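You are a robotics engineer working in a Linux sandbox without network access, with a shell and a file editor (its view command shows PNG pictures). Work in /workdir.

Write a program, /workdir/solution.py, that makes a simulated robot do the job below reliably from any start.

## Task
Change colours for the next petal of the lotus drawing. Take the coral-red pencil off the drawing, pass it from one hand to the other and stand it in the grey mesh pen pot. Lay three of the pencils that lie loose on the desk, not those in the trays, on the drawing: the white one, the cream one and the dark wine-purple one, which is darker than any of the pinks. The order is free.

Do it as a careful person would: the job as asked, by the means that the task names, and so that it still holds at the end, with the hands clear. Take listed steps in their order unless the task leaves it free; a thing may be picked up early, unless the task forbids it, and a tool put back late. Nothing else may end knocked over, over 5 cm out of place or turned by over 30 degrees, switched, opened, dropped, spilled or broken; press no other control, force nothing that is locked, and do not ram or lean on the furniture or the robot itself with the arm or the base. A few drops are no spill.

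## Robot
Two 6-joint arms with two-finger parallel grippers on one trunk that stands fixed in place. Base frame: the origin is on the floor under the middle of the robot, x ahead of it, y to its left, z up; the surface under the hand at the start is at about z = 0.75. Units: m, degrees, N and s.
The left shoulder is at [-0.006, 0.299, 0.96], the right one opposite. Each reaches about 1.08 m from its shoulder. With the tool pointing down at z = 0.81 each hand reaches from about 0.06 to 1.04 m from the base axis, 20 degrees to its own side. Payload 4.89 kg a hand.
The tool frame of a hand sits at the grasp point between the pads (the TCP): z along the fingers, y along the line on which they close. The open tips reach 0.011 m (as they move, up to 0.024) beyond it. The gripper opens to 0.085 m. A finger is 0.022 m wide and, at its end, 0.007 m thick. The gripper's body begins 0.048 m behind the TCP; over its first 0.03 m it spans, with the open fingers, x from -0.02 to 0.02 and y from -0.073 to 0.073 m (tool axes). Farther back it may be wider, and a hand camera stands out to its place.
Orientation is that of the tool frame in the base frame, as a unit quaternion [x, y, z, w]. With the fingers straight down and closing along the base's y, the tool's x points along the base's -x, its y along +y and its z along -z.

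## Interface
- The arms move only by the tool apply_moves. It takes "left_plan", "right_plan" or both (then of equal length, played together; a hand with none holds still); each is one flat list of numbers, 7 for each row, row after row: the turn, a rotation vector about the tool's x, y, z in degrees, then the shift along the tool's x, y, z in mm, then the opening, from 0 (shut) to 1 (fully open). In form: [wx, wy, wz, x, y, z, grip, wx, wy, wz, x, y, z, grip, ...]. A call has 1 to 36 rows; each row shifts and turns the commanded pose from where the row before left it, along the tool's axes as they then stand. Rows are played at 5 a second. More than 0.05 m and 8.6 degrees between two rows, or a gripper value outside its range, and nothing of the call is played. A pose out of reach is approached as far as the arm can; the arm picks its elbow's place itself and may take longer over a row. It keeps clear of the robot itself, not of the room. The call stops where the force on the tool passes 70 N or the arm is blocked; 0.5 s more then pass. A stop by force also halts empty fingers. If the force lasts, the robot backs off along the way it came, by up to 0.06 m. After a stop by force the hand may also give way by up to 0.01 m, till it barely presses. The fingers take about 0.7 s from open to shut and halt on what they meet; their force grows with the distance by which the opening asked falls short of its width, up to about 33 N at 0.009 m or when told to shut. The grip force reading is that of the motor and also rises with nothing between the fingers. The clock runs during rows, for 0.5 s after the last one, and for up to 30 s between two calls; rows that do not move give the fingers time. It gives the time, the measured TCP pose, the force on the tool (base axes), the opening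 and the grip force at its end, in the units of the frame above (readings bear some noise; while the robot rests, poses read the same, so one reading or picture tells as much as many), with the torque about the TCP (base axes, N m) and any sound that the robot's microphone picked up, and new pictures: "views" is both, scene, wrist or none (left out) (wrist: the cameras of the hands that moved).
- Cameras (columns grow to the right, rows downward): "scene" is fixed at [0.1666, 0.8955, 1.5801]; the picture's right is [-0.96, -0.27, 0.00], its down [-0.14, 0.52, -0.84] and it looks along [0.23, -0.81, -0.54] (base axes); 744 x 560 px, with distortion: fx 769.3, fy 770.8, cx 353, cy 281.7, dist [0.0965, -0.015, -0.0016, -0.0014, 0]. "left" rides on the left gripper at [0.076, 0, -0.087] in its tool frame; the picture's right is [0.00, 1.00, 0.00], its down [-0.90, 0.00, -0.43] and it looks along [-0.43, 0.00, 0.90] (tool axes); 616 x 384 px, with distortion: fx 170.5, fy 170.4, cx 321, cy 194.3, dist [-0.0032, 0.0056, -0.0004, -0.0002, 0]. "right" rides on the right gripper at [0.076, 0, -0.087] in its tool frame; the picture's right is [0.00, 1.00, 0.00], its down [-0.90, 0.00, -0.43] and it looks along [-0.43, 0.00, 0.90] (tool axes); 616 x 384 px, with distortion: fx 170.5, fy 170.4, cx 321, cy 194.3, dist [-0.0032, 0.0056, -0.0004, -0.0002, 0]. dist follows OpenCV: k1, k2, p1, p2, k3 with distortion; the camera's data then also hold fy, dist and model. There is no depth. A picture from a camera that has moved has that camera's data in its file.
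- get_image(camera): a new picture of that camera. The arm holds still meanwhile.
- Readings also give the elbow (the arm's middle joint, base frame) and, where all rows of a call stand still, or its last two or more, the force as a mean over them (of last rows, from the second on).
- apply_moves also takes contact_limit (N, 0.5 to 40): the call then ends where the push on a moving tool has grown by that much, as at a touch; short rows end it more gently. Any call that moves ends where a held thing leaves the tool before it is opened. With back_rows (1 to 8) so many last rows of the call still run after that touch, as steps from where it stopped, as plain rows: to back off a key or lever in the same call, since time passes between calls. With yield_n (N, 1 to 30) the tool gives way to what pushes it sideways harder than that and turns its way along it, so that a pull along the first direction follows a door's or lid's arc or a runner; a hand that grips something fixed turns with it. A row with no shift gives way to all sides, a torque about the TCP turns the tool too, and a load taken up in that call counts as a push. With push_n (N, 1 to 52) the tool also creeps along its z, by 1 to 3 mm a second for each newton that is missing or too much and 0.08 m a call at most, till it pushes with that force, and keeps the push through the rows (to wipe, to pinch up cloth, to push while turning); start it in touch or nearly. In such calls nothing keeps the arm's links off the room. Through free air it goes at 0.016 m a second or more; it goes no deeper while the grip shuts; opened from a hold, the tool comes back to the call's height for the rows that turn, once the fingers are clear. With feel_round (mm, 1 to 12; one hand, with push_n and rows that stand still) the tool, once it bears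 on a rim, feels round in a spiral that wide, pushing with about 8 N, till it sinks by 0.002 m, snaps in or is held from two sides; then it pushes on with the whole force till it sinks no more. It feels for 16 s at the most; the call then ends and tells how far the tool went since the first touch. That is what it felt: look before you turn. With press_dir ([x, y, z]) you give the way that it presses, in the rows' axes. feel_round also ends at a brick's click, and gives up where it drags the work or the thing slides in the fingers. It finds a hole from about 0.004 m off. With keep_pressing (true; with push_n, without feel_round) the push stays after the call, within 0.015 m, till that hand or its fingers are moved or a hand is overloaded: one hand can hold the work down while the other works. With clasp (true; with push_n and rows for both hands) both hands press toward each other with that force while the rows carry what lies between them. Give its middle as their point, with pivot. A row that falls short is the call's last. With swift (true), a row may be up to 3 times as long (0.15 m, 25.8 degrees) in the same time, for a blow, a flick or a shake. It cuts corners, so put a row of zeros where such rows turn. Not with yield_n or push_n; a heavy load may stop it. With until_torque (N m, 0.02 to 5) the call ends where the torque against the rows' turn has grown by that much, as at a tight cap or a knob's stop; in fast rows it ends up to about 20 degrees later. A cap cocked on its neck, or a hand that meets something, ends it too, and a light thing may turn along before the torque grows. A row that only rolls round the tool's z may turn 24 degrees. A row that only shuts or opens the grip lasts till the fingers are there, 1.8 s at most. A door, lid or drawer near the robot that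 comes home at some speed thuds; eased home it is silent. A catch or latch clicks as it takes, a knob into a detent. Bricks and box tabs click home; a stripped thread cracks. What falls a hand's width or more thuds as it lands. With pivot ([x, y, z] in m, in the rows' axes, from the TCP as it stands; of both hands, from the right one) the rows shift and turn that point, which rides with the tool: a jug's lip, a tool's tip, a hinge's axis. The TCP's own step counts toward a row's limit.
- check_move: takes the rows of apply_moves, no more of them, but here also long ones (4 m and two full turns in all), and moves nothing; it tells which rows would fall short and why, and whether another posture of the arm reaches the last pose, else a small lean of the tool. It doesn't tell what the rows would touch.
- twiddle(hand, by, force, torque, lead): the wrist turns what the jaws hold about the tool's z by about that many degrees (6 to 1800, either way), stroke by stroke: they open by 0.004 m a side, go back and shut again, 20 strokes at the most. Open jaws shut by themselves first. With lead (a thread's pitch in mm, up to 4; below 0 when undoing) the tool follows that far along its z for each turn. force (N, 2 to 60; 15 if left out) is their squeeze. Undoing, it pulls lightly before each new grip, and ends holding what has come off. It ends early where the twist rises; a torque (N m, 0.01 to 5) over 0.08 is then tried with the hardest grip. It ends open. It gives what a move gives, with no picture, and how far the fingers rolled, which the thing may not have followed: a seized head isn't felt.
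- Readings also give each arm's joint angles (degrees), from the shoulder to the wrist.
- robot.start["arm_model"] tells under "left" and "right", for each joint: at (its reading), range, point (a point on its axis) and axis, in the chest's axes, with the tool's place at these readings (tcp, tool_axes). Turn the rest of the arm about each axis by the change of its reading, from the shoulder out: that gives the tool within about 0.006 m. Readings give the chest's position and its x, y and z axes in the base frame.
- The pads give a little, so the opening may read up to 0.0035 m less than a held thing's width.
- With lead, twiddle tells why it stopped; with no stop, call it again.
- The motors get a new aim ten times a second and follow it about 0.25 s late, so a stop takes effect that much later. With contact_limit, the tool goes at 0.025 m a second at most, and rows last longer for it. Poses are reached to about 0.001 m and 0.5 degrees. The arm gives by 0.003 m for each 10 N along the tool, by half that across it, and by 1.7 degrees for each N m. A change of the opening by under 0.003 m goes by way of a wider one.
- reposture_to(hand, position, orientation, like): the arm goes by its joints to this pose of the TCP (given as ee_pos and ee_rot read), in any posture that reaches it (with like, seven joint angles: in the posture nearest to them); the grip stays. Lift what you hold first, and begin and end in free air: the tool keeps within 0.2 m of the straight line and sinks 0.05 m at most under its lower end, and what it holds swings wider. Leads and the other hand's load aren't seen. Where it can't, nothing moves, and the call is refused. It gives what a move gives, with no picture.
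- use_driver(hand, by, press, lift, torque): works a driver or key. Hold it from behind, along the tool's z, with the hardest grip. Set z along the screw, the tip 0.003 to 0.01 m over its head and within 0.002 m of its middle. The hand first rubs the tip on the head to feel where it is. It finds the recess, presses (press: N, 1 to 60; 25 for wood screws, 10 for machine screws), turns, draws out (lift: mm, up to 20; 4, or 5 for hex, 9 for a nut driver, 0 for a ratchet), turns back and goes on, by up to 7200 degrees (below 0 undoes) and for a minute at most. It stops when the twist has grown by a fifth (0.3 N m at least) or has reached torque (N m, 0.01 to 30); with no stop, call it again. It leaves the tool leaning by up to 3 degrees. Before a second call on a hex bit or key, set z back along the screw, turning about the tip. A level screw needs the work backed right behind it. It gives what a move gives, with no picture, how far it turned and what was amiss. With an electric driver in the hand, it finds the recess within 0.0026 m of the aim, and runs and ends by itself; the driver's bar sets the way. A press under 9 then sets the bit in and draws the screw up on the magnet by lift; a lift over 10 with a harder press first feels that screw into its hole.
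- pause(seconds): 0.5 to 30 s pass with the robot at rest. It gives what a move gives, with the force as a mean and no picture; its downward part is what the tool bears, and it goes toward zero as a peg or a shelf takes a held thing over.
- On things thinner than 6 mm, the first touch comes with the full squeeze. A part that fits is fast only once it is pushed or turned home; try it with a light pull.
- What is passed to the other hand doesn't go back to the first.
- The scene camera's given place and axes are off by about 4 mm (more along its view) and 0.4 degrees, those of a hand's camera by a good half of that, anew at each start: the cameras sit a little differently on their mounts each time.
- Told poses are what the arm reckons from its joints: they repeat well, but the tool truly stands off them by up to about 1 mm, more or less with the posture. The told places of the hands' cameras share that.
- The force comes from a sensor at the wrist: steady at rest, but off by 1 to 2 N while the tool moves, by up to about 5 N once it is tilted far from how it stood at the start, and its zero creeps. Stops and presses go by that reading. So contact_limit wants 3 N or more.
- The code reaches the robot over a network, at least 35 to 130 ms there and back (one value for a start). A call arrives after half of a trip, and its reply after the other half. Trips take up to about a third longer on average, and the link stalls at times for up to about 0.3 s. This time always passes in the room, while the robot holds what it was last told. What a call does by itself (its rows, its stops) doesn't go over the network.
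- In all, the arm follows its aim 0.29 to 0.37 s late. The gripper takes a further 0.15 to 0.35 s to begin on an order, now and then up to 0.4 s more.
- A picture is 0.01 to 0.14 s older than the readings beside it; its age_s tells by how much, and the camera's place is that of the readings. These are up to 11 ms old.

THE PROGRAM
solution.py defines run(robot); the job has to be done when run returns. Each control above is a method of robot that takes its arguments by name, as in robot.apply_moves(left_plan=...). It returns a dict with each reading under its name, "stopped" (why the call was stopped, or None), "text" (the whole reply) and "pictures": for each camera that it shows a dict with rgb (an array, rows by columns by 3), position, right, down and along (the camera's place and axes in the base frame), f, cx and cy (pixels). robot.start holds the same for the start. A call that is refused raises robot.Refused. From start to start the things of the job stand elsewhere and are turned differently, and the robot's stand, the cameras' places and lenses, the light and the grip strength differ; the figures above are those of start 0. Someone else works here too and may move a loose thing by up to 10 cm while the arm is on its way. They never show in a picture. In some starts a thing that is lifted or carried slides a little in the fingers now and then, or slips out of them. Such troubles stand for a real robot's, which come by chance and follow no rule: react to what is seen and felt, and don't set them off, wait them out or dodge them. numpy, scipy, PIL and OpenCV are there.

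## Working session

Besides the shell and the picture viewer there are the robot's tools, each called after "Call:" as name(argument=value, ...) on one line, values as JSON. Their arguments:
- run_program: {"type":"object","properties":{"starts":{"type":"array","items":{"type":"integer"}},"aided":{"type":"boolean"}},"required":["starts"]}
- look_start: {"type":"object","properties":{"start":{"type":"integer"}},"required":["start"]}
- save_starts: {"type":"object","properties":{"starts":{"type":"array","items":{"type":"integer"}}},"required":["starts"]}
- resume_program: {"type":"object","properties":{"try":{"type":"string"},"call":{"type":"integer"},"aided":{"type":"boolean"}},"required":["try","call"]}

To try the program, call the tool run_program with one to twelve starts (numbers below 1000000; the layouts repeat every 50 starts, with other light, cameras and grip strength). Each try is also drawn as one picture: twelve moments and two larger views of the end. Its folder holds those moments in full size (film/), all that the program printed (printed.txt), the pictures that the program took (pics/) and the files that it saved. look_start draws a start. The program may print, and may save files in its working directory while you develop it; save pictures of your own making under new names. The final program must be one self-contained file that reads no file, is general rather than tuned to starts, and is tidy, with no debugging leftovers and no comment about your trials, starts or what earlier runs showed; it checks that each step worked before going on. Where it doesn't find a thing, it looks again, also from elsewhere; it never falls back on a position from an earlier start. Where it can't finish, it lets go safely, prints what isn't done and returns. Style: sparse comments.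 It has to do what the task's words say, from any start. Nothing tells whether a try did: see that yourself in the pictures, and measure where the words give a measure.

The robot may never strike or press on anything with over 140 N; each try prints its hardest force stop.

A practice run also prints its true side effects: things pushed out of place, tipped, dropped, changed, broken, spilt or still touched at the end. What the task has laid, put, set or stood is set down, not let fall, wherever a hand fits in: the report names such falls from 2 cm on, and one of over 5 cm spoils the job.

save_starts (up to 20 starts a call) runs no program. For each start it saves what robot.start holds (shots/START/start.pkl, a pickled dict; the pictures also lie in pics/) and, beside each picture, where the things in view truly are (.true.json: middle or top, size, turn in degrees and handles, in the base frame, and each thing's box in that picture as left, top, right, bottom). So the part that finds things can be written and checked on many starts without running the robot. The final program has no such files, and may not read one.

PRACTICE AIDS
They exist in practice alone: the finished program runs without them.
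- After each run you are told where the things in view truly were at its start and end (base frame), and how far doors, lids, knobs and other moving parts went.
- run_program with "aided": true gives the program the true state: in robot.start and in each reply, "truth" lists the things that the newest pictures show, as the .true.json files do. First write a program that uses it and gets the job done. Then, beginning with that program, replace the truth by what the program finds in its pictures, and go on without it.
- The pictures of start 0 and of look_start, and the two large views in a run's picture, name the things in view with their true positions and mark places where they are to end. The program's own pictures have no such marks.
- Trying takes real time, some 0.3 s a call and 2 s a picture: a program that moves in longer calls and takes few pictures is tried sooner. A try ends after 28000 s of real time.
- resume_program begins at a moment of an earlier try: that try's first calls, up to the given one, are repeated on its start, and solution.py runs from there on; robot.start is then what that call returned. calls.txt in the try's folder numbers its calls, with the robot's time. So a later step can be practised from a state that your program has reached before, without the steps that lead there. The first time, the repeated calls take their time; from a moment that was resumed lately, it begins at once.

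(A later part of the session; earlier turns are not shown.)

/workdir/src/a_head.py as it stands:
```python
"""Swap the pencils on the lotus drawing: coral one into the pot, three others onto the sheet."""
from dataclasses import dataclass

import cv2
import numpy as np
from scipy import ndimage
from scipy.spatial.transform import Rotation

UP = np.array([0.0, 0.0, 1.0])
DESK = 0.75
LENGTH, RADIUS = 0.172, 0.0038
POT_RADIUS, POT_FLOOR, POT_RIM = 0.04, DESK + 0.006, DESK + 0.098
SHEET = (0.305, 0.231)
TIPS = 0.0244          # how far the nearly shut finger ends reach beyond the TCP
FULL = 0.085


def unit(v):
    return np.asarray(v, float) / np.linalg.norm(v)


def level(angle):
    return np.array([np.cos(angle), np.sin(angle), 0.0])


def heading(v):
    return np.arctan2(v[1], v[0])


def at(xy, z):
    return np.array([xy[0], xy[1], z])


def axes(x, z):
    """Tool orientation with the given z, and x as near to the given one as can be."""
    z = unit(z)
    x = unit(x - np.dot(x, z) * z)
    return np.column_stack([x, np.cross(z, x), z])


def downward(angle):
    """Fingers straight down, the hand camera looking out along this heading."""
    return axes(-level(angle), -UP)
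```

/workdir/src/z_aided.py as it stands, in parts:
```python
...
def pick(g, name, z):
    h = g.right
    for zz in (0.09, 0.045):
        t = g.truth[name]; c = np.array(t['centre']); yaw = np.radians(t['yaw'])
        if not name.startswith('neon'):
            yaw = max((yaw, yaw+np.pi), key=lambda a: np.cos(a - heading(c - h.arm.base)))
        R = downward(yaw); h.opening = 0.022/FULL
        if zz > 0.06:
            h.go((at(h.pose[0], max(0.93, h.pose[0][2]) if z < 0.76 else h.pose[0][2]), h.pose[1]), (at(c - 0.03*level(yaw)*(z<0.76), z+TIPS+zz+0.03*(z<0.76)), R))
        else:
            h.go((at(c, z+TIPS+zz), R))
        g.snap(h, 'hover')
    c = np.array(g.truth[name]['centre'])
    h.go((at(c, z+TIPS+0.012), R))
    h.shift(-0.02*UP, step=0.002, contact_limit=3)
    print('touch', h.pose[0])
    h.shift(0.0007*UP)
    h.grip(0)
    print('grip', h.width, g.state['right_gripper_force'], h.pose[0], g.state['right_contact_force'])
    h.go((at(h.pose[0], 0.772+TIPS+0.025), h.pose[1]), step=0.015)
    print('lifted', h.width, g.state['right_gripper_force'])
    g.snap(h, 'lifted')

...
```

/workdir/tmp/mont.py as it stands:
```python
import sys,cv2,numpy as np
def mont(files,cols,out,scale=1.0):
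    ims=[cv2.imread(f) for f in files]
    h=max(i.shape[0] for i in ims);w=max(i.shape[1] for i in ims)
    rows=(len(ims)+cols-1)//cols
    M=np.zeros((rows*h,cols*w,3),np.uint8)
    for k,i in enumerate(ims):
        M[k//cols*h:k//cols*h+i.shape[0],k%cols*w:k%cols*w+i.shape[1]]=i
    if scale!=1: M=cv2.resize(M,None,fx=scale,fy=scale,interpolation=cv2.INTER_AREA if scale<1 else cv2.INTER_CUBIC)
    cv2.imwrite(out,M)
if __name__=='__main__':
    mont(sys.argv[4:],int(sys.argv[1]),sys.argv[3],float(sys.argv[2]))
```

```bash
cd /workdir; cut -c1-260 runs/005_start2/printed.txt | sed 's/stopped in row.*now l/../' | head -60; ls runs/005_start2/pics/*.png | xargs -n1 basename | tr '\n' ' '
```

```text
[10.4 11.3 86.1 97.4 90.  10.4] [10.4, 11.3, 0.0, 86.1, 97.4, 90.0, 10.5]
[-16.8   9.5  82.   91.6  90.  -16.7] [-16.8, 9.5, 0.0, 81.9, 91.5, 90.0, -16.8]
PIC survey [('neon coral pencil', [0.829, -0.215, 0.776], -104.0, 0), ('pen pot', [0.385, 0.294, 0.799], 101.0, 0), ('white pencil', [0.47, -0.33, 0.754], 71.0, 0), ('cream pencil', [0.347, 0.034, 0.754], 95.0, 0), ('mulberry pencil', [0.336, -0.163, 0.754], -
PIC survey [('neon coral pencil', [0.829, -0.215, 0.776], -104.0, 0), ('pen pot', [0.385, 0.294, 0.799], 101.0, 0), ('white pencil', [0.47, -0.33, 0.754], 71.0, 0), ('cream pencil', [0.347, 0.034, 0.754], 95.0, 0), ('mulberry pencil', [0.336, -0.163, 0.754], -
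PIC survey [('neon coral pencil', [0.829, -0.215, 0.776], -104.0, 0), ('pen pot', [0.385, 0.294, 0.799], 101.0, 0), ('white pencil', [0.47, -0.33, 0.754], 71.0, 0), ('cream pencil', [0.347, 0.034, 0.754], 95.0, 0), ('mulberry pencil', [0.336, -0.163, 0.754], -
PIC survey [('neon coral pencil', [0.829, -0.215, 0.776], -104.0, 0), ('pen pot', [0.385, 0.294, 0.799], 101.0, 0), ('white pencil', [0.47, -0.33, 0.754], 71.0, 0), ('cream pencil', [0.347, 0.034, 0.754], 95.0, 0), ('mulberry pencil', [0.336, -0.163, 0.754], -
PIC survey [('neon coral pencil', [0.829, -0.215, 0.776], -104.0, 0), ('pen pot', [0.385, 0.294, 0.799], 101.0, 0), ('white pencil', [0.47, -0.33, 0.754], 71.0, 0), ('cream pencil', [0.347, 0.034, 0.754], 95.0, 0), ('mulberry pencil', [0.336, -0.163, 0.754], -
PIC hover [('neon coral pencil', [0.829, -0.215, 0.776], -104.0, 0), ('pen pot', [0.385, 0.294, 0.799], 101.0, 0), ('white pencil', [0.47, -0.33, 0.754], 71.0, 0), ('cream pencil', [0.347, 0.034, 0.754], 95.0, 0), ('mulberry pencil', [0.336, -0.163, 0.754], -1
PIC hover [('neon coral pencil', [0.829, -0.215, 0.776], -104.0, 0), ('pen pot', [0.385, 0.294, 0.799], 101.0, 0), ('white pencil', [0.47, -0.33, 0.754], 71.0, 0), ('cream pencil', [0.347, 0.034, 0.754], 95.0, 0), ('mulberry pencil', [0.336, -0.163, 0.754], -1
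   STOP right 21.1 .. [ 0.8282 -0.2154  0.7977] 0.0224
touch [ 0.8282 -0.2154  0.7977]
grip 0.0076 29.9 [ 0.8281 -0.2154  0.798 ] [0.0, 0.3, 0.4]
lifted 0.0076 29.3
PIC lifted [('neon coral pencil', [0.829, -0.215, 0.8], -104.0, 21), ('pen pot', [0.385, 0.294, 0.799], 101.0, 0), ('white pencil', [0.47, -0.33, 0.754], 71.0, 0), ('cream pencil', [0.347, 0.034, 0.754], 95.0, 0), ('mulberry pencil', [0.336, -0.163, 0.754], -1
right at [ 0.5007 -0.1638  0.8745] 0.0076 [-6.4, 13.2, 0.0, 130.9, 138.3, 45.5, 81.6]
left at [ 0.4996 -0.03    0.9798] [ 0.5        -0.02979185  0.98020815] [17.5, 14.3, 0.0, 115.1, 145.8, 47.8, 23.9]
PIC offer [('neon coral pencil', [0.501, -0.149, 0.86], -90.0, 48), ('pen pot', [0.385, 0.294, 0.799], 101.0, 0), ('white pencil', [0.47, -0.33, 0.754], 71.0, 0), ('cream pencil', [0.347, 0.034, 0.754], 95.0, 0), ('mulberry pencil', [0.336, -0.163, 0.754], -11
PIC offer [('neon coral pencil', [0.5, -0.149, 0.86], -90.0, 48), ('pen pot', [0.385, 0.294, 0.799], 101.0, 0), ('white pencil', [0.47, -0.33, 0.754], 71.0, 0), ('cream pencil', [0.347, 0.034, 0.754], 95.0, 0), ('mulberry pencil', [0.336, -0.163, 0.754], -113.
PIC offer2 [('neon coral pencil', [0.501, -0.149, 0.86], -90.0, 48), ('pen pot', [0.385, 0.294, 0.799], 101.0, 0), ('white pencil', [0.47, -0.33, 0.754], 71.0, 0), ('cream pencil', [0.347, 0.034, 0.754], 95.0, 0), ('mulberry pencil', [0.336, -0.163, 0.754], -1
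left at [ 0.4993 -0.1002  0.9086] [ 0.5        -0.10050253  0.90949747] [24.7, 27.4, 0.0, 111.8, 162.0, 50.3, 33.3]
PIC offer3 [('neon coral pencil', [0.501, -0.149, 0.86], -90.0, 48), ('pen pot', [0.385, 0.294, 0.799], 101.0, 0), ('white pencil', [0.47, -0.33, 0.754], 71.0, 0), ('cream pencil', [0.347, 0.034, 0.754], 95.0, 0), ('mulberry pencil', [0.336, -0.163, 0.754], -1
PIC offer3 [('neon coral pencil', [0.501, -0.149, 0.86], -90.0, 48), ('pen pot', [0.385, 0.294, 0.799], 101.0, 0), ('white pencil', [0.47, -0.33, 0.754], 71.0, 0), ('cream pencil', [0.347, 0.034, 0.754], 95.0, 0), ('mulberry pencil', [0.336, -0.163, 0.754], -1
PIC offer3 [('neon coral pencil', [0.501, -0.149, 0.86], -90.0, 48), ('pen pot', [0.385, 0.294, 0.799], 101.0, 0), ('white pencil', [0.47, -0.33, 0.754], 71.0, 0), ('cream pencil', [0.347, 0.034, 0.754], 95.0, 0), ('mulberry pencil', [0.336, -0.163, 0.754], -1
both 0.0076 0.0076 [2.1, -2.8, 3.3] [-2.7, -1.1, -0.8]
left has 0.0076
PIC has [('neon coral pencil', [0.5, -0.149, 0.86], -90.0, 49), ('pen pot', [0.385, 0.294, 0.799], 101.0, 0), ('white pencil', [0.47, -0.33, 0.754], 71.0, 0), ('cream pencil', [0.347, 0.034, 0.754], 95.0, 0), ('mulberry pencil', [0.336, -0.163, 0.754], -113.0,
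PIC pot [('neon coral pencil', [0.386, 0.353, 0.948], -92.0, 69), ('pen pot', [0.385, 0.294, 0.799], 101.0, 0), ('white pencil', [0.47, -0.33, 0.754], 71.0, 0), ('cream pencil', [0.347, 0.034, 0.754], 95.0, 0), ('mulberry pencil', [0.336, -0.163, 0.754], -113.
PIC pot [('neon coral pencil', [0.386, 0.353, 0.948], -92.0, 69), ('pen pot', [0.385, 0.294, 0.799], 101.0, 0), ('white pencil', [0.47, -0.33, 0.754], 71.0, 0), ('cream pencil', [0.347, 0.034, 0.754], 95.0, 0), ('mulberry pencil', [0.336, -0.163, 0.754], -113.
   STOP left 57.4 .. [0.386  0.3339 0.8988] 0.0076
stood 0.1540915761909186 0.0076
PIC in [('neon coral pencil', [0.387, 0.308, 0.835], -91.0, 70), ('pen pot', [0.385, 0.293, 0.799], 101.0, 0), ('white pencil', [0.47, -0.33, 0.754], 71.0, 0), ('cream pencil', [0.347, 0.034, 0.754], 95.0, 0), ('mulberry pencil', [0.336, -0.163, 0.754], -113.0
PIC released [('neon coral pencil', [0.386, 0.309, 0.826], -90.0, 59), ('pen pot', [0.385, 0.293, 0.799], 101.0, 0), ('white pencil', [0.47, -0.33, 0.754], 71.0, 0), ('cream pencil', [0.347, 0.034, 0.754], 95.0, 0), ('mulberry pencil', [0.336, -0.163, 0.754], 
PIC parked [('neon coral pencil', [0.386, 0.309, 0.826], -90.0, 59), ('pen pot', [0.385, 0.293, 0.799], 101.0, 0), ('white pencil', [0.47, -0.33, 0.754], 71.0, 0), ('cream pencil', [0.347, 0.034, 0.754], 95.0, 0), ('mulberry pencil', [0.336, -0.163, 0.754], -1
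PIC hover [('neon coral pencil', [0.386, 0.309, 0.826], -90.0, 59), ('pen pot', [0.385, 0.293, 0.799], 101.0, 0), ('white pencil', [0.47, -0.33, 0.754], 71.0, 0), ('cream pencil', [0.347, 0.034, 0.754], 95.0, 0), ('mulberry pencil', [0.336, -0.163, 0.754], -11
PIC hover [('neon coral pencil', [0.386, 0.309, 0.826], -90.0, 59), ('pen pot', [0.385, 0.293, 0.799], 101.0, 0), ('white pencil', [0.47, -0.33, 0.754], 71.0, 0), ('cream pencil', [0.347, 0.034, 0.754], 95.0, 0), ('mulberry pencil', [0.336, -0.163, 0.754], -11
   STOP right 73.0 .. [ 0.4701 -0.3298  0.7745] 0.0217
touch [ 0.4701 -0.3298  0.7745]
grip 0.0076 29.8 [ 0.4705 -0.3299  0.7753] [-0.1, 0.3, 0.3]
lifted 0.0076 29.7
PIC lifted [('neon coral pencil', [0.386, 0.309, 0.826], -90.0, 59), ('pen pot', [0.385, 0.293, 0.799], 101.0, 0), ('white pencil', [0.47, -0.33, 0.8], 71.0, 0), ('cream pencil', [0.347, 0.034, 0.754], 95.0, 0), ('mulberry pencil', [0.336, -0.163, 0.754], -113
over [ 0.8132 -0.1759  0.8219] [ 0.81277945 -0.17533787  0.8208    ] 0.0076 [8.2, 50.0, 0.0, 65.6, 115.9, 90.0, -2.7]
PIC over [('neon coral pencil', [0.386, 0.309, 0.826], -90.0, 59), ('pen pot', [0.385, 0.293, 0.799], 101.0, 0), ('white pencil', [0.813, -0.177, 0.8], 11.0, 0), ('cream pencil', [0.347, 0.034, 0.754], 95.0, 0), ('mulberry pencil', [0.336, -0.163, 0.754], -113
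   STOP right 83.7 .. [ 0.8132 -0.1761  0.7978] 0.0076
laid [ 0.8132 -0.1761  0.7978] 0.0076
PIC laid [('neon coral pencil', [0.386, 0.309, 0.826], -90.0, 59), ('pen pot', [0.385, 0.293, 0.799], 101.0, 0), ('white pencil', [0.813, -0.177, 0.776], 11.0, 1), ('cream pencil', [0.347, 0.034, 0.754], 95.0, 0), ('mulberry pencil', [0.336, -0.163, 0.754], -1
PIC hover [('neon coral pencil', [0.386, 0.309, 0.826], -90.0, 59), ('pen pot', [0.385, 0.293, 0.799], 101.0, 0), ('white pencil', [0.813, -0.177, 0.776], 11.0, 1), ('cream pencil', [0.347, 0.034, 0.754], 95.0, 0), ('mulberry pencil', [0.336, -0.163, 0.754], -
PIC hover [('neon coral pencil', [0.386, 0.309, 0.826], -90.0, 59), ('pen pot', [0.385, 0.293, 0.799], 101.0, 0), ('white pencil', [0.813, -0.177, 0.776], 11.0, 1), ('cream pencil', [0.347, 0.034, 0.754], 95.0, 0), ('mulberry pencil', [0.336, -0.163, 0.754], -
   STOP right 95.9 .. [ 0.3363 -0.1635  0.7742] 0.0217
touch [ 0.3363 -0.1635  0.7742]
grip 0.0076 29.4 [ 0.3362 -0.1633  0.7752] [0.0, 0.0, -0.1]
lifted 0.0076 30.1
PIC lifted [('neon coral pencil', [0.386, 0.309, 0.826], -90.0, 59), ('pen pot', [0.385, 0.293, 0.799], 101.0, 0), ('white pencil', [0.813, -0.177, 0.776], 11.0, 1), ('cream pencil', [0.347, 0.034, 0.754], 95.0, 0), ('mulberry pencil', [0.336, -0.163, 0.799], 
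over [ 0.8053 -0.1361  0.8209] [ 0.80481926 -0.13636703  0.8206    ] 0.0076 [11.2, 51.1, 0.0, 63.7, 114.7, 90.0, -0.2]
PIC over [('neon coral pencil', [0.386, 0.309, 0.826], -90.0, 59), ('pen pot', [0.385, 0.293, 0.799], 101.0, 0), ('white pencil', [0.813, -0.177, 0.776], 11.0, 1), ('cream pencil', [0.347, 0.034, 0.754], 95.0, 0), ('mulberry pencil', [0.805, -0.137, 0.799], -1
   STOP right 106.8 .. [ 0.8057 -0.1365  0.7978] 0.0076
laid [ 0.8057 -0.1365  0.7978] 0.0076
PIC laid [('neon coral pencil', [0.386, 0.309, 0.826], -90.0, 59), ('pen pot', [0.385, 0.293, 0.799], 101.0, 0), ('white pencil', [0.813, -0.177, 0.776], 11.0, 1), ('cream pencil', [0.347, 0.034, 0.754], 95.0, 0), ('mulberry pencil', [0.806, -0.137, 0.776], -1
PIC hover [('neon coral pencil', [0.386, 0.309, 0.826], -90.0, 59), ('pen pot', [0.385, 0.293, 0.799], 101.0, 0), ('white pencil', [0.813, -0.177, 0.776], 11.0, 1), ('cream pencil', [0.347, 0.034, 0.754], 95.0, 0), ('mulberry pencil', [0.806, -0.137, 0.776], -
PIC hover [('neon coral pencil', [0.386, 0.309, 0.826], -90.0, 59), ('pen pot', [0.385, 0.293, 0.799], 101.0, 0), ('white pencil', [0.813, -0.177, 0.776], 11.0, 1), ('cream pencil', [0.347, 0.034, 0.754], 95.0, 0), ('mulberry pencil', [0.806, -0.137, 0.776], -
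   STOP right 119.5 .. [0.3472 0.0342 0.7743] 0.0217
000_left.png 000_right.png 000_scene.png 002_left.png 006_right.png 008_right.png 010_right.png 013_right.png 015_right.png 018_right.png 025_right.png 029_left.png 030_right.png 033_left.png 035_left.png 036_right.png 037_scene.png 042_left.png 046_left.png 047_right.png 051_left.png 055_left.png 057_left.png 059_right.png 062_right.png 069_right.png 072_right.png 078_right.png 081_right.png 084_right.png 091_right.png 094_right.png 100_right.png 103_right.png 106_right.png 113_right.png 115_right.png 121_right.png 123_right.png 
```

View /workdir/runs/005_start2/film.png

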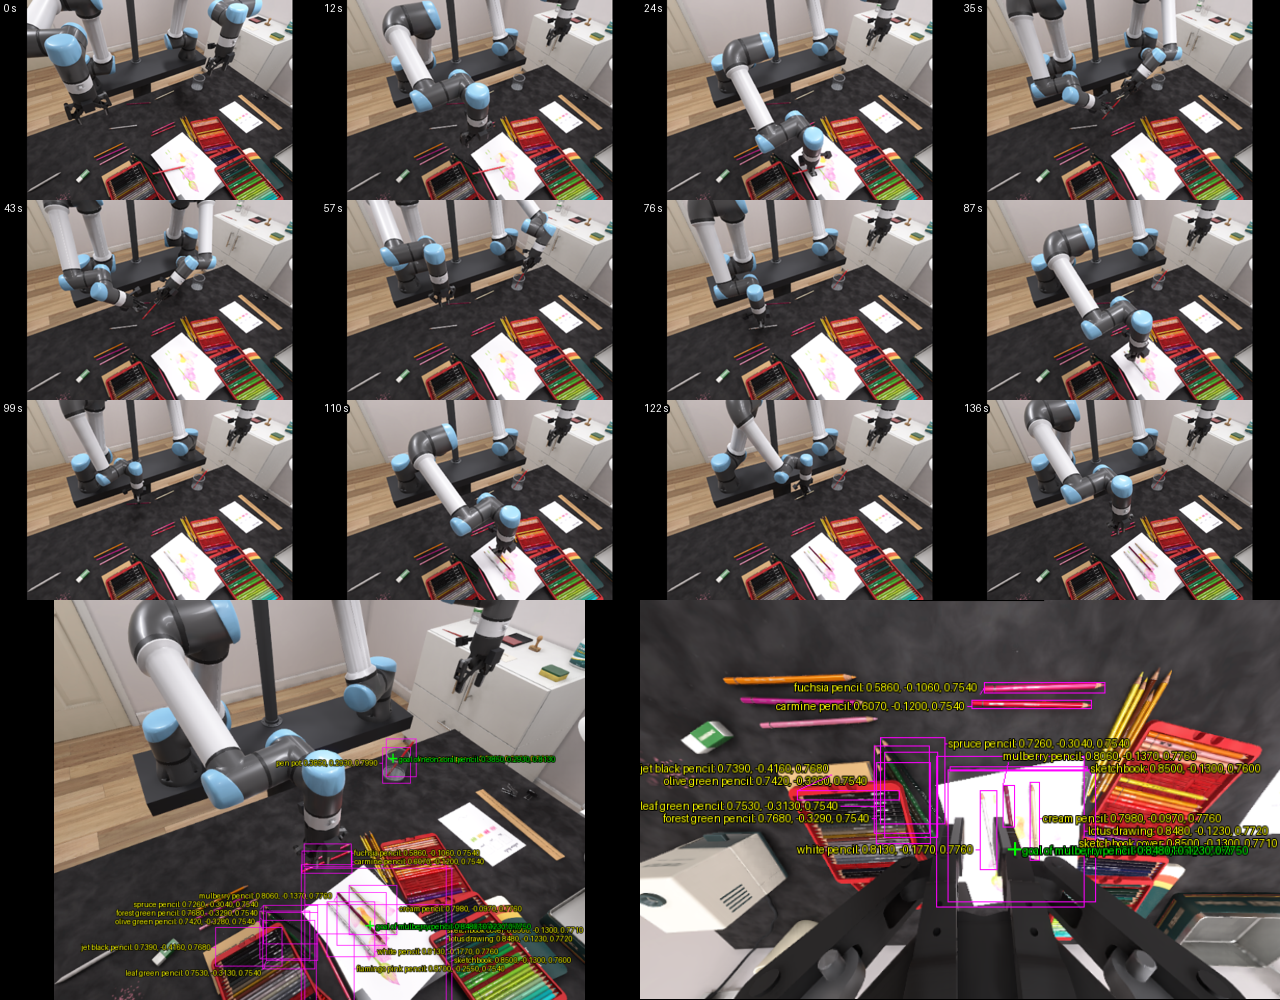

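```bash
cd /workdir; python3 tmp/mont.py 3 1 tmp/m.png runs/005_start2/pics/{015_right,018_right,025_right,029_left,030_right,033_left,035_left,036_right,042_left,046_left,047_right,051_left}.png;  python3 tmp/mont.py 3 1 tmp/m2.png runs/005_start2/pics/{055_left,057_left,059_right,062_right,069_right,072_right,078_right,091_right,094_right,113_right,121_right,123_right}.png
```

```text
(no output)
```

View /workdir/tmp/m.png

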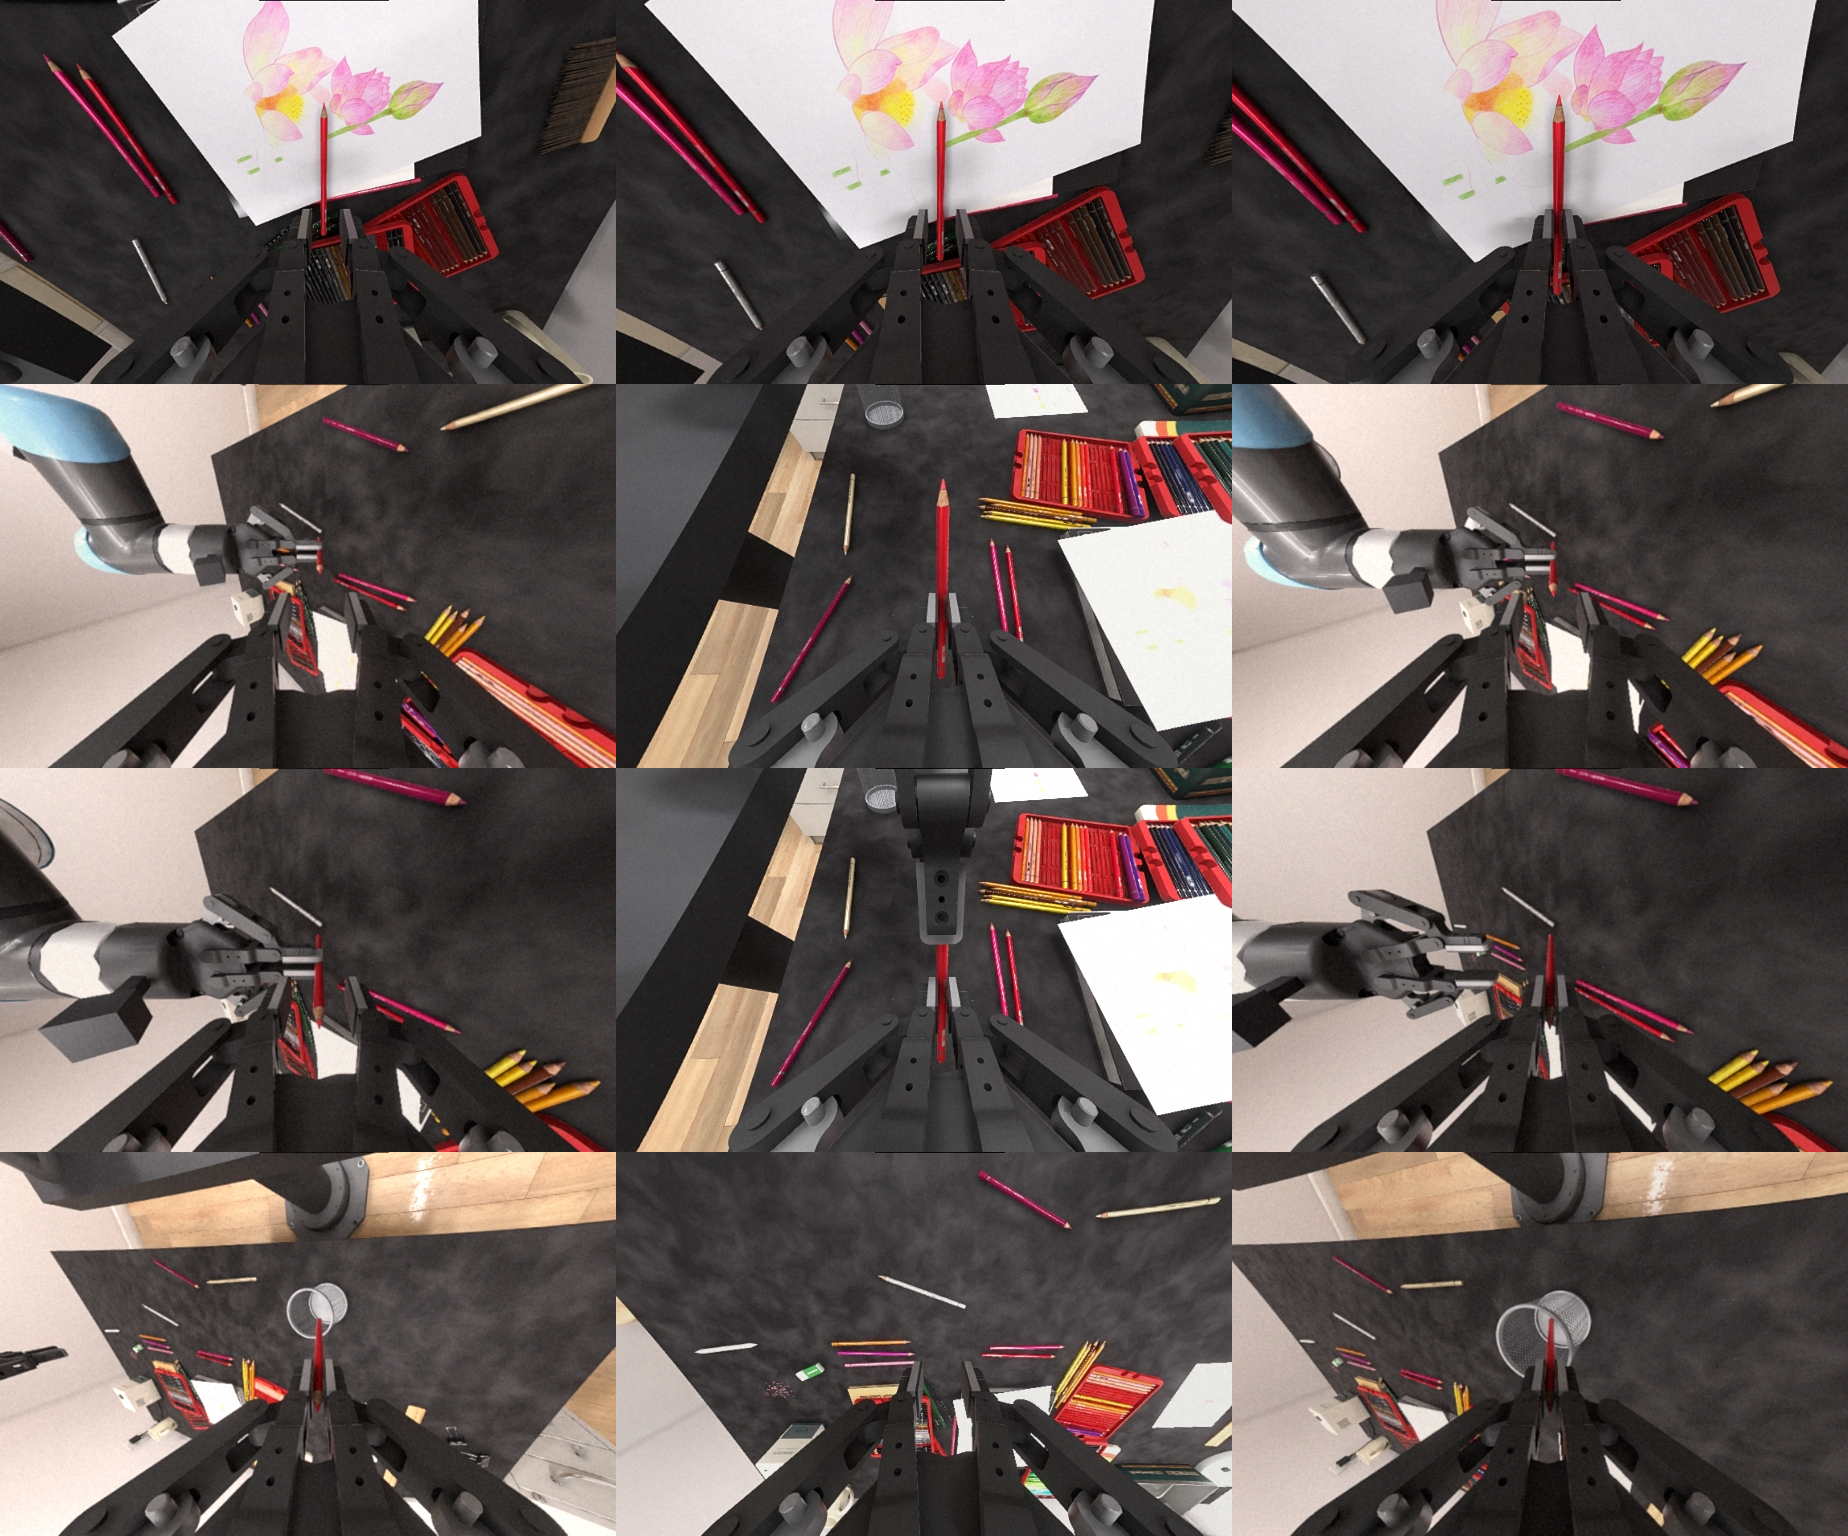

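View /workdir/tmp/m2.png

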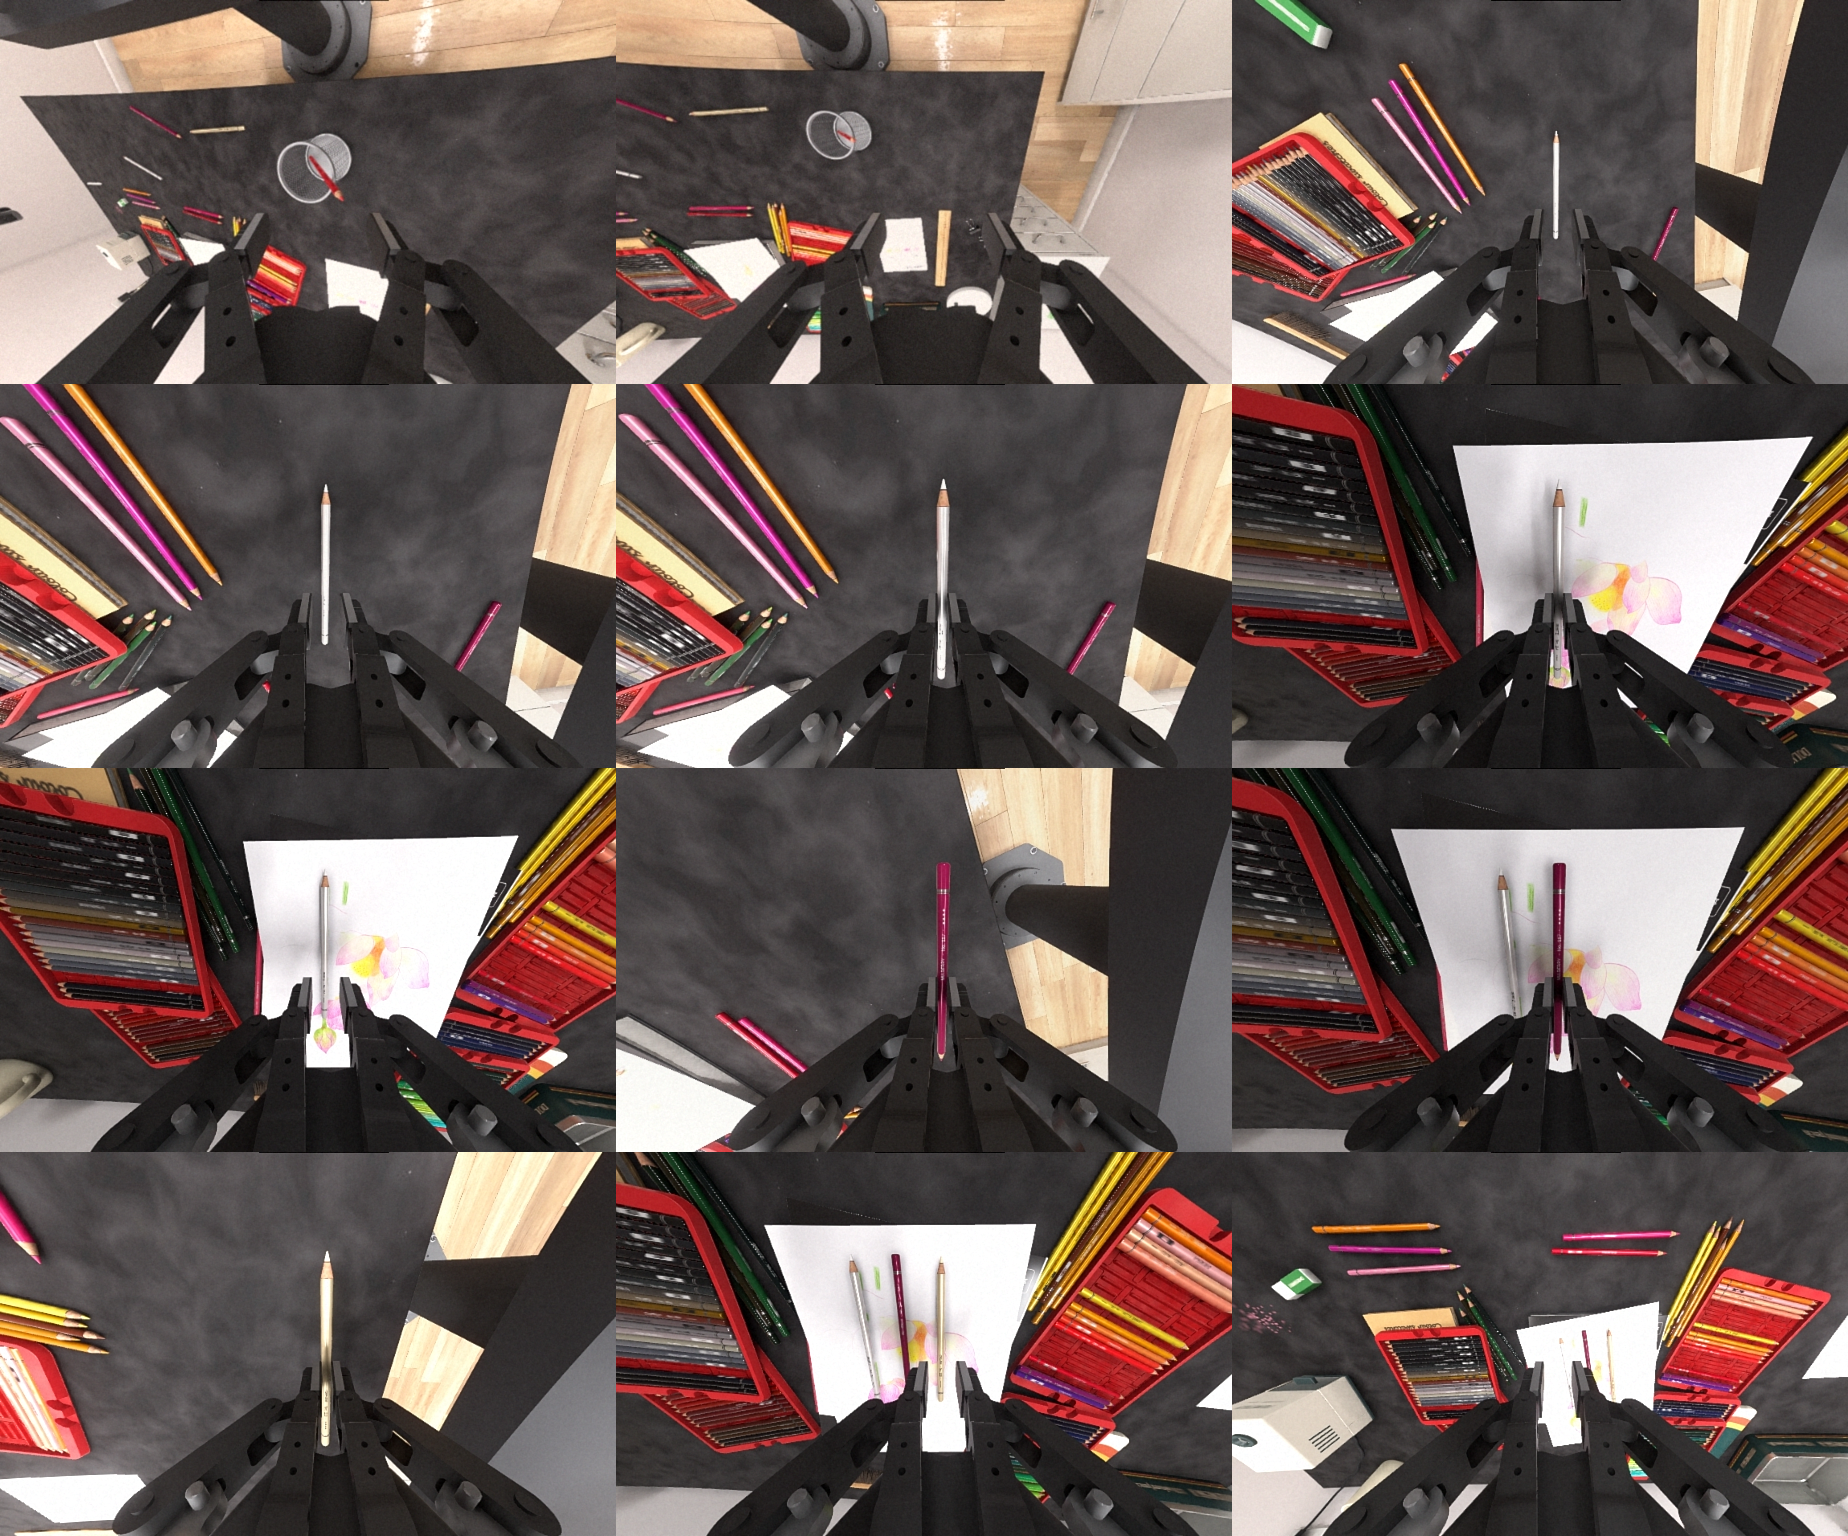

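```bash
cd /workdir; sed -i 's/h.shift(0.0007\*UP)/h.shift(0.0012*UP)/' src/z_aided.py; cat src/a_head.py src/c_arm.py src/z_aided.py > solution.py
```

```text
(no output)
```

Call:
run_program(starts=[1,3,4,5,7,9,11,16,17,21,24,12], aided=true)

```text
start 1: the program ran to its end; ended at 142 s after 102 calls; force stops 0; side effects: none; picture: runs/006_start1/film.png
truly, at the start (base frame, m): neon coral pencil middle [0.829, -0.215, 0.776], turned -104.0 degrees; pen pot middle [0.356, 0.22, 0.799], turned 148.0 degrees; white pencil middle [0.316, -0.284, 0.754], turned 66.0 degrees; lotus drawing middle [0.846, -0.122, 0.772], its own corners [[0.676, -0.034, 0.772], [0.716, -0.262, 0.772], [1.016, -0.21, 0.772], [0.976, 0.018, 0.772]], 100% lying open; cream pencil middle [0.404, 0.081, 0.754], turned -133.0 degrees; mulberry pencil middle [0.41, -0.258, 0.754], turned 87.0 degrees; pumpkin pencil middle [0.667, 0.14, 0.757], turned -104.0 degrees; blush pencil middle [0.675, 0.139, 0.757], turned -104.0 degrees; peach pencil middle [0.683, 0.136, 0.757], turned -104.0 degrees; salmon pencil middle [0.691, 0.134, 0.757], turned -104.0 degrees; magenta pencil middle [0.602, -0.438, 0.754], turned -91.0 degrees; tangerine pencil middle [0.576, -0.446, 0.754], turned -88.0 degrees; amber pencil middle [0.656, 0.04, 0.754], turned -12.0 degrees; rose pink pencil middle [0.628, -0.43, 0.754], turned -87.0 degrees; burnt umber pencil middle [0.652, 0.024, 0.754], turned -12.0 degrees; yellow ochre pencil middle [0.677, 0.027, 0.754], turned -12.0 degrees
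truly, at the end (base frame, m): neon coral pencil middle [0.357, 0.234, 0.826], turned -92.0 degrees; pen pot middle [0.357, 0.218, 0.799], turned 148.0 degrees; white pencil middle [0.809, -0.174, 0.776], turned 10.0 degrees; lotus drawing middle [0.846, -0.122, 0.772], its own corners [[0.676, -0.035, 0.772], [0.716, -0.262, 0.772], [1.016, -0.21, 0.772], [0.976, 0.018, 0.772]], 100% lying open; cream pencil middle [0.796, -0.095, 0.776], turned -170.0 degrees; mulberry pencil middle [0.803, -0.134, 0.776], turned 10.0 degrees; spruce pencil middle [0.726, -0.304, 0.754], turned 28.0 degrees; carmine pencil middle [0.607, -0.12, 0.754], turned -92.0 degrees; leaf green pencil middle [0.753, -0.313, 0.754], turned 21.0 degrees; olive green pencil middle [0.742, -0.328, 0.754], turned 21.0 degrees; fuchsia pencil middle [0.586, -0.106, 0.754], turned -89.0 degrees; sketchbook cover middle [0.85, -0.13, 0.771], turned to -0.0 degrees (shut 0.0, open 185.0); forest green pencil middle [0.768, -0.329, 0.754], turned 22.0 degrees; sketchbook middle [0.85, -0.13, 0.76], turned -90.0 degrees; flamingo pink pencil middle [0.87, -0.255, 0.754], turned -1.0 degrees; jet black pencil middle [0.739, -0.416, 0.768], turned 93.0 degrees
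truly, parts that move: swatch book cover turns from 0 (shut) to 185 (open) degrees: -0 at the start, -0 to -0 on the way, -0 at the end; sketchbook cover turns from 0 (shut) to 185 (open) degrees: -0 at the start, -0 to -0 on the way, -0 at the end; binder clip's jaw turns from 0 (shut) to 40 (open) degrees: -0 at the start, -0 to -0 on the way, -0 at the end
6  0.7974] 0.0076
PIC laid [('neon coral pencil', [0.357, 0.234, 0.826], -92.0, 54), ('pen pot', [0.357, 0.218, 0.799], 148.0, 0), ('white pencil', [0.809, -0.174, 0.776], 10.0, 2), ('cream pencil', [0.404, 0.081, 0.754], -133.0, 0), ('mulberry pencil', [0.803, -0.134, 0.776], 10.0, 0)]
PIC hover [('neon coral pencil', [0.357, 0.234, 0.826], -92.0, 54), ('pen pot', [0.357, 0.218, 0.799], 148.0, 0), ('white pencil', [0.809, -0.174, 0.776], 10.0, 2), ('cream pencil', [0.404, 0.081, 0.754], -133.0, 0), ('mulberry pencil', [0.803, -0.134, 0.776], 10.0, 0)]
PIC hover [('neon coral pencil', [0.357, 0.234, 0.826], -92.0, 54), ('pen pot', [0.357, 0.218, 0.799], 148.0, 0), ('white pencil', [0.809, -0.174, 0.776], 10.0, 2), ('cream pencil', [0.404, 0.081, 0.754], -133.0, 0), ('mulberry pencil', [0.803, -0.134, 0.776], 10.0, 0)]
   STOP right 125.2 stopped in row 8 (right hand): the force on the tool changed by as much as was asked; the commanded pose now l [0.404  0.0811 0.7742] 0.0216
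touch [0.404  0.0811 0.7742]
grip 0.0076 35.7 [0.4039 0.0812 0.7754] [-0.7, -0.5, -0.1]
lifted 0.0076 35.5
PIC lifted [('neon coral pencil', [0.357, 0.234, 0.826], -92.0, 54), ('pen pot', [0.357, 0.218, 0.799], 148.0, 0), ('white pencil', [0.809, -0.174, 0.776], 10.0, 2), ('cream pencil', [0.404, 0.081, 0.8], -133.0, 1), ('mulberry pencil', [0.803, -0.134, 0.776], 10.0, 0)]
over [ 0.7959 -0.0951  0.8195] [ 0.79559719 -0.0956125   0.8211    ] 0.0076 [14.2, 52.0, 0.0, 62.0, 114.1, 89.8, 4.1]
PIC over [('neon coral pencil', [0.357, 0.234, 0.826], -92.0, 54), ('pen pot', [0.357, 0.218, 0.799], 148.0, 0), ('white pencil', [0.809, -0.174, 0.776], 10.0, 2), ('cream pencil', [0.796, -0.095, 0.798], -170.0, 1), ('mulberry pencil', [0.803, -0.134, 0.776], 10.0, 0)]
   STOP right 136.7 stopped in row 4 (right hand): the force on the tool changed by as much as was asked; the commanded pose now l [ 0.7965 -0.0953  0.7974] 0.0076
laid [ 0.7965 -0.0953  0.7974] 0.0076
PIC laid [('neon coral pencil', [0.357, 0.234, 0.826], -92.0, 54), ('pen pot', [0.357, 0.218, 0.799], 148.0, 0), ('white pencil', [0.809, -0.174, 0.776], 10.0, 2), ('cream pencil', [0.796, -0.095, 0.776], -170.0, 1), ('mulberry pencil', [0.803, -0.134, 0.776], 10.0, 0)]
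PIC end [('neon coral pencil', [0.357, 0.234, 0.826], -92.0, 54), ('pen pot', [0.357, 0.218, 0.799], 148.0, 0), ('white pencil', [0.809, -0.174, 0.776], 10.0, 2), ('cream pencil', [0.796, -0.095, 0.776], -170.0, 1), ('mulberry pencil', [0.803, -0.134, 0.776], 10.0, 0)]

start 3: the program ran to its end; ended at 136 s after 102 calls; force stops 0; side effects: none; picture: runs/006_start3/film.png
truly, at the start (base frame, m): neon coral pencil middle [0.879, -0.215, 0.776], turned -104.0 degrees; pen pot middle [0.579, 0.237, 0.799], turned -4.0 degrees; white pencil middle [0.501, -0.24, 0.754], turned 63.0 degrees; lotus drawing middle [0.896, -0.122, 0.772], its own corners [[0.726, -0.034, 0.772], [0.766, -0.262, 0.772], [1.066, -0.21, 0.772], [1.026, 0.018, 0.772]], 100% lying open; cream pencil middle [0.385, 0.216, 0.754], turned 12.0 degrees; mulberry pencil middle [0.433, -0.109, 0.754], turned 161.0 degrees; tangerine pencil middle [0.626, -0.446, 0.754], turned -88.0 degrees; magenta pencil middle [0.652, -0.438, 0.754], turned -91.0 degrees; pumpkin pencil middle [0.717, 0.14, 0.757], turned -104.0 degrees; blush pencil middle [0.725, 0.139, 0.757], turned -104.0 degrees; rose pink pencil middle [0.678, -0.43, 0.754], turned -87.0 degrees; peach pencil middle [0.733, 0.136, 0.757], turned -104.0 degrees; salmon pencil middle [0.741, 0.134, 0.757], turned -104.0 degrees; amber pencil middle [0.706, 0.04, 0.754], turned -12.0 degrees; burnt umber pencil middle [0.702, 0.024, 0.754], turned -12.0 degrees; jet black pencil middle [0.789, -0.416, 0.768], turned 93.0 degrees
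truly, at the end (base frame, m): neon coral pencil middle [0.581, 0.252, 0.826], turned -91.0 degrees; pen pot middle [0.579, 0.236, 0.799], turned -4.0 degrees; white pencil middle [0.86, -0.177, 0.776], turned 11.0 degrees; lotus drawing middle [0.897, -0.125, 0.772], its own corners [[0.725, -0.041, 0.772], [0.769, -0.268, 0.772], [1.068, -0.209, 0.772], [1.024, 0.017, 0.772]], 100% lying open; cream pencil middle [0.845, -0.103, 0.776], turned 11.0 degrees; mulberry pencil middle [0.853, -0.133, 0.776], turned -171.0 degrees; carmine pencil middle [0.657, -0.12, 0.754], turned -92.0 degrees; fuchsia pencil middle [0.636, -0.106, 0.754], turned -89.0 degrees; spruce pencil middle [0.776, -0.304, 0.754], turned 28.0 degrees; leaf green pencil middle [0.803, -0.313, 0.754], turned 21.0 degrees; olive green pencil middle [0.792, -0.328, 0.754], turned 21.0 degrees; forest green pencil middle [0.818, -0.329, 0.754], turned 22.0 degrees; sketchbook cover middle [0.9, -0.13, 0.771], turned to -0.0 degrees (shut 0.0, open 185.0); lemon yellow pencil middle [0.707, 0.005, 0.754], turned -11.0 degrees; sketchbook middle [0.9, -0.13, 0.76], turned -90.0 degrees; sunflower pencil middle [0.713, 0.013, 0.754], turned -11.0 degrees
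truly, parts that move: sketchbook cover turns from 0 (shut) to 185 (open) degrees: -0 at the start, -0 to -0 on the way, -0 at the end; binder clip's jaw turns from 0 (shut) to 40 (open) degrees: -0 at the start, -0 to -0 on the way, -0 at the end
[ 0.8525 -0.1326  0.7979] 0.0076
PIC laid [('neon coral pencil', [0.581, 0.252, 0.826], -91.0, 55), ('pen pot', [0.579, 0.236, 0.799], -4.0, 0), ('white pencil', [0.86, -0.179, 0.776], 11.0, 2), ('cream pencil', [0.385, 0.216, 0.754], 12.0, 0), ('mulberry pencil', [0.853, -0.133, 0.776], -170.0, 1)]
PIC hover [('neon coral pencil', [0.581, 0.252, 0.826], -91.0, 55), ('pen pot', [0.579, 0.236, 0.799], -4.0, 0), ('white pencil', [0.86, -0.179, 0.776], 11.0, 2), ('cream pencil', [0.385, 0.216, 0.754], 12.0, 0), ('mulberry pencil', [0.853, -0.133, 0.776], -170.0, 1)]
PIC hover [('neon coral pencil', [0.581, 0.252, 0.826], -91.0, 55), ('pen pot', [0.579, 0.236, 0.799], -4.0, 0), ('white pencil', [0.86, -0.179, 0.776], 11.0, 2), ('cream pencil', [0.385, 0.216, 0.754], 12.0, 0), ('mulberry pencil', [0.853, -0.133, 0.776], -170.0, 1)]
   STOP right 119.1 stopped in row 8 (right hand): the force on the tool changed by as much as was asked; the commanded pose now l [0.3853 0.2167 0.7746] 0.0216
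touch [0.3853 0.2167 0.7746]
grip 0.0076 36.9 [0.3852 0.2167 0.7756] [-0.9, -0.1, 0.1]
lifted 0.0076 36.4
PIC lifted [('neon coral pencil', [0.581, 0.252, 0.826], -91.0, 55), ('pen pot', [0.579, 0.236, 0.799], -4.0, 0), ('white pencil', [0.86, -0.179, 0.776], 11.0, 2), ('cream pencil', [0.385, 0.216, 0.8], 12.0, 1), ('mulberry pencil', [0.853, -0.133, 0.776], -170.0, 1)]
over [ 0.8443 -0.1028  0.8208] [ 0.84599342 -0.1007877   0.8212    ] 0.0076 [12.9, 58.3, 0.0, 49.6, 108.1, 90.0, 1.9]
PIC over [('neon coral pencil', [0.581, 0.252, 0.826], -91.0, 55), ('pen pot', [0.579, 0.236, 0.799], -4.0, 0), ('white pencil', [0.86, -0.179, 0.776], 11.0, 2), ('cream pencil', [0.844, -0.102, 0.799], 11.0, 1), ('mulberry pencil', [0.853, -0.133, 0.776], -170.0, 1)]
   STOP right 131.3 stopped in row 5 (right hand): the force on the tool changed by as much as was asked; the commanded pose now l [ 0.8453 -0.1028  0.7981] 0.0076
laid [ 0.8453 -0.1028  0.7981] 0.0076
PIC laid [('neon coral pencil', [0.581, 0.252, 0.826], -91.0, 55), ('pen pot', [0.579, 0.236, 0.799], -4.0, 0), ('white pencil', [0.86, -0.177, 0.776], 11.0, 2), ('cream pencil', [0.845, -0.103, 0.776], 11.0, 1), ('mulberry pencil', [0.853, -0.133, 0.776], -171.0, 0)]
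PIC end [('neon coral pencil', [0.581, 0.252, 0.826], -91.0, 55), ('pen pot', [0.579, 0.236, 0.799], -4.0, 0), ('white pencil', [0.86, -0.177, 0.776], 11.0, 2), ('cream pencil', [0.845, -0.103, 0.776], 11.0, 1), ('mulberry pencil', [0.853, -0.133, 0.776], -171.0, 0)]

start 4: the program ran to its end; ended at 139 s after 102 calls; force stops 0; side effects: none; picture: runs/006_start4/film.png
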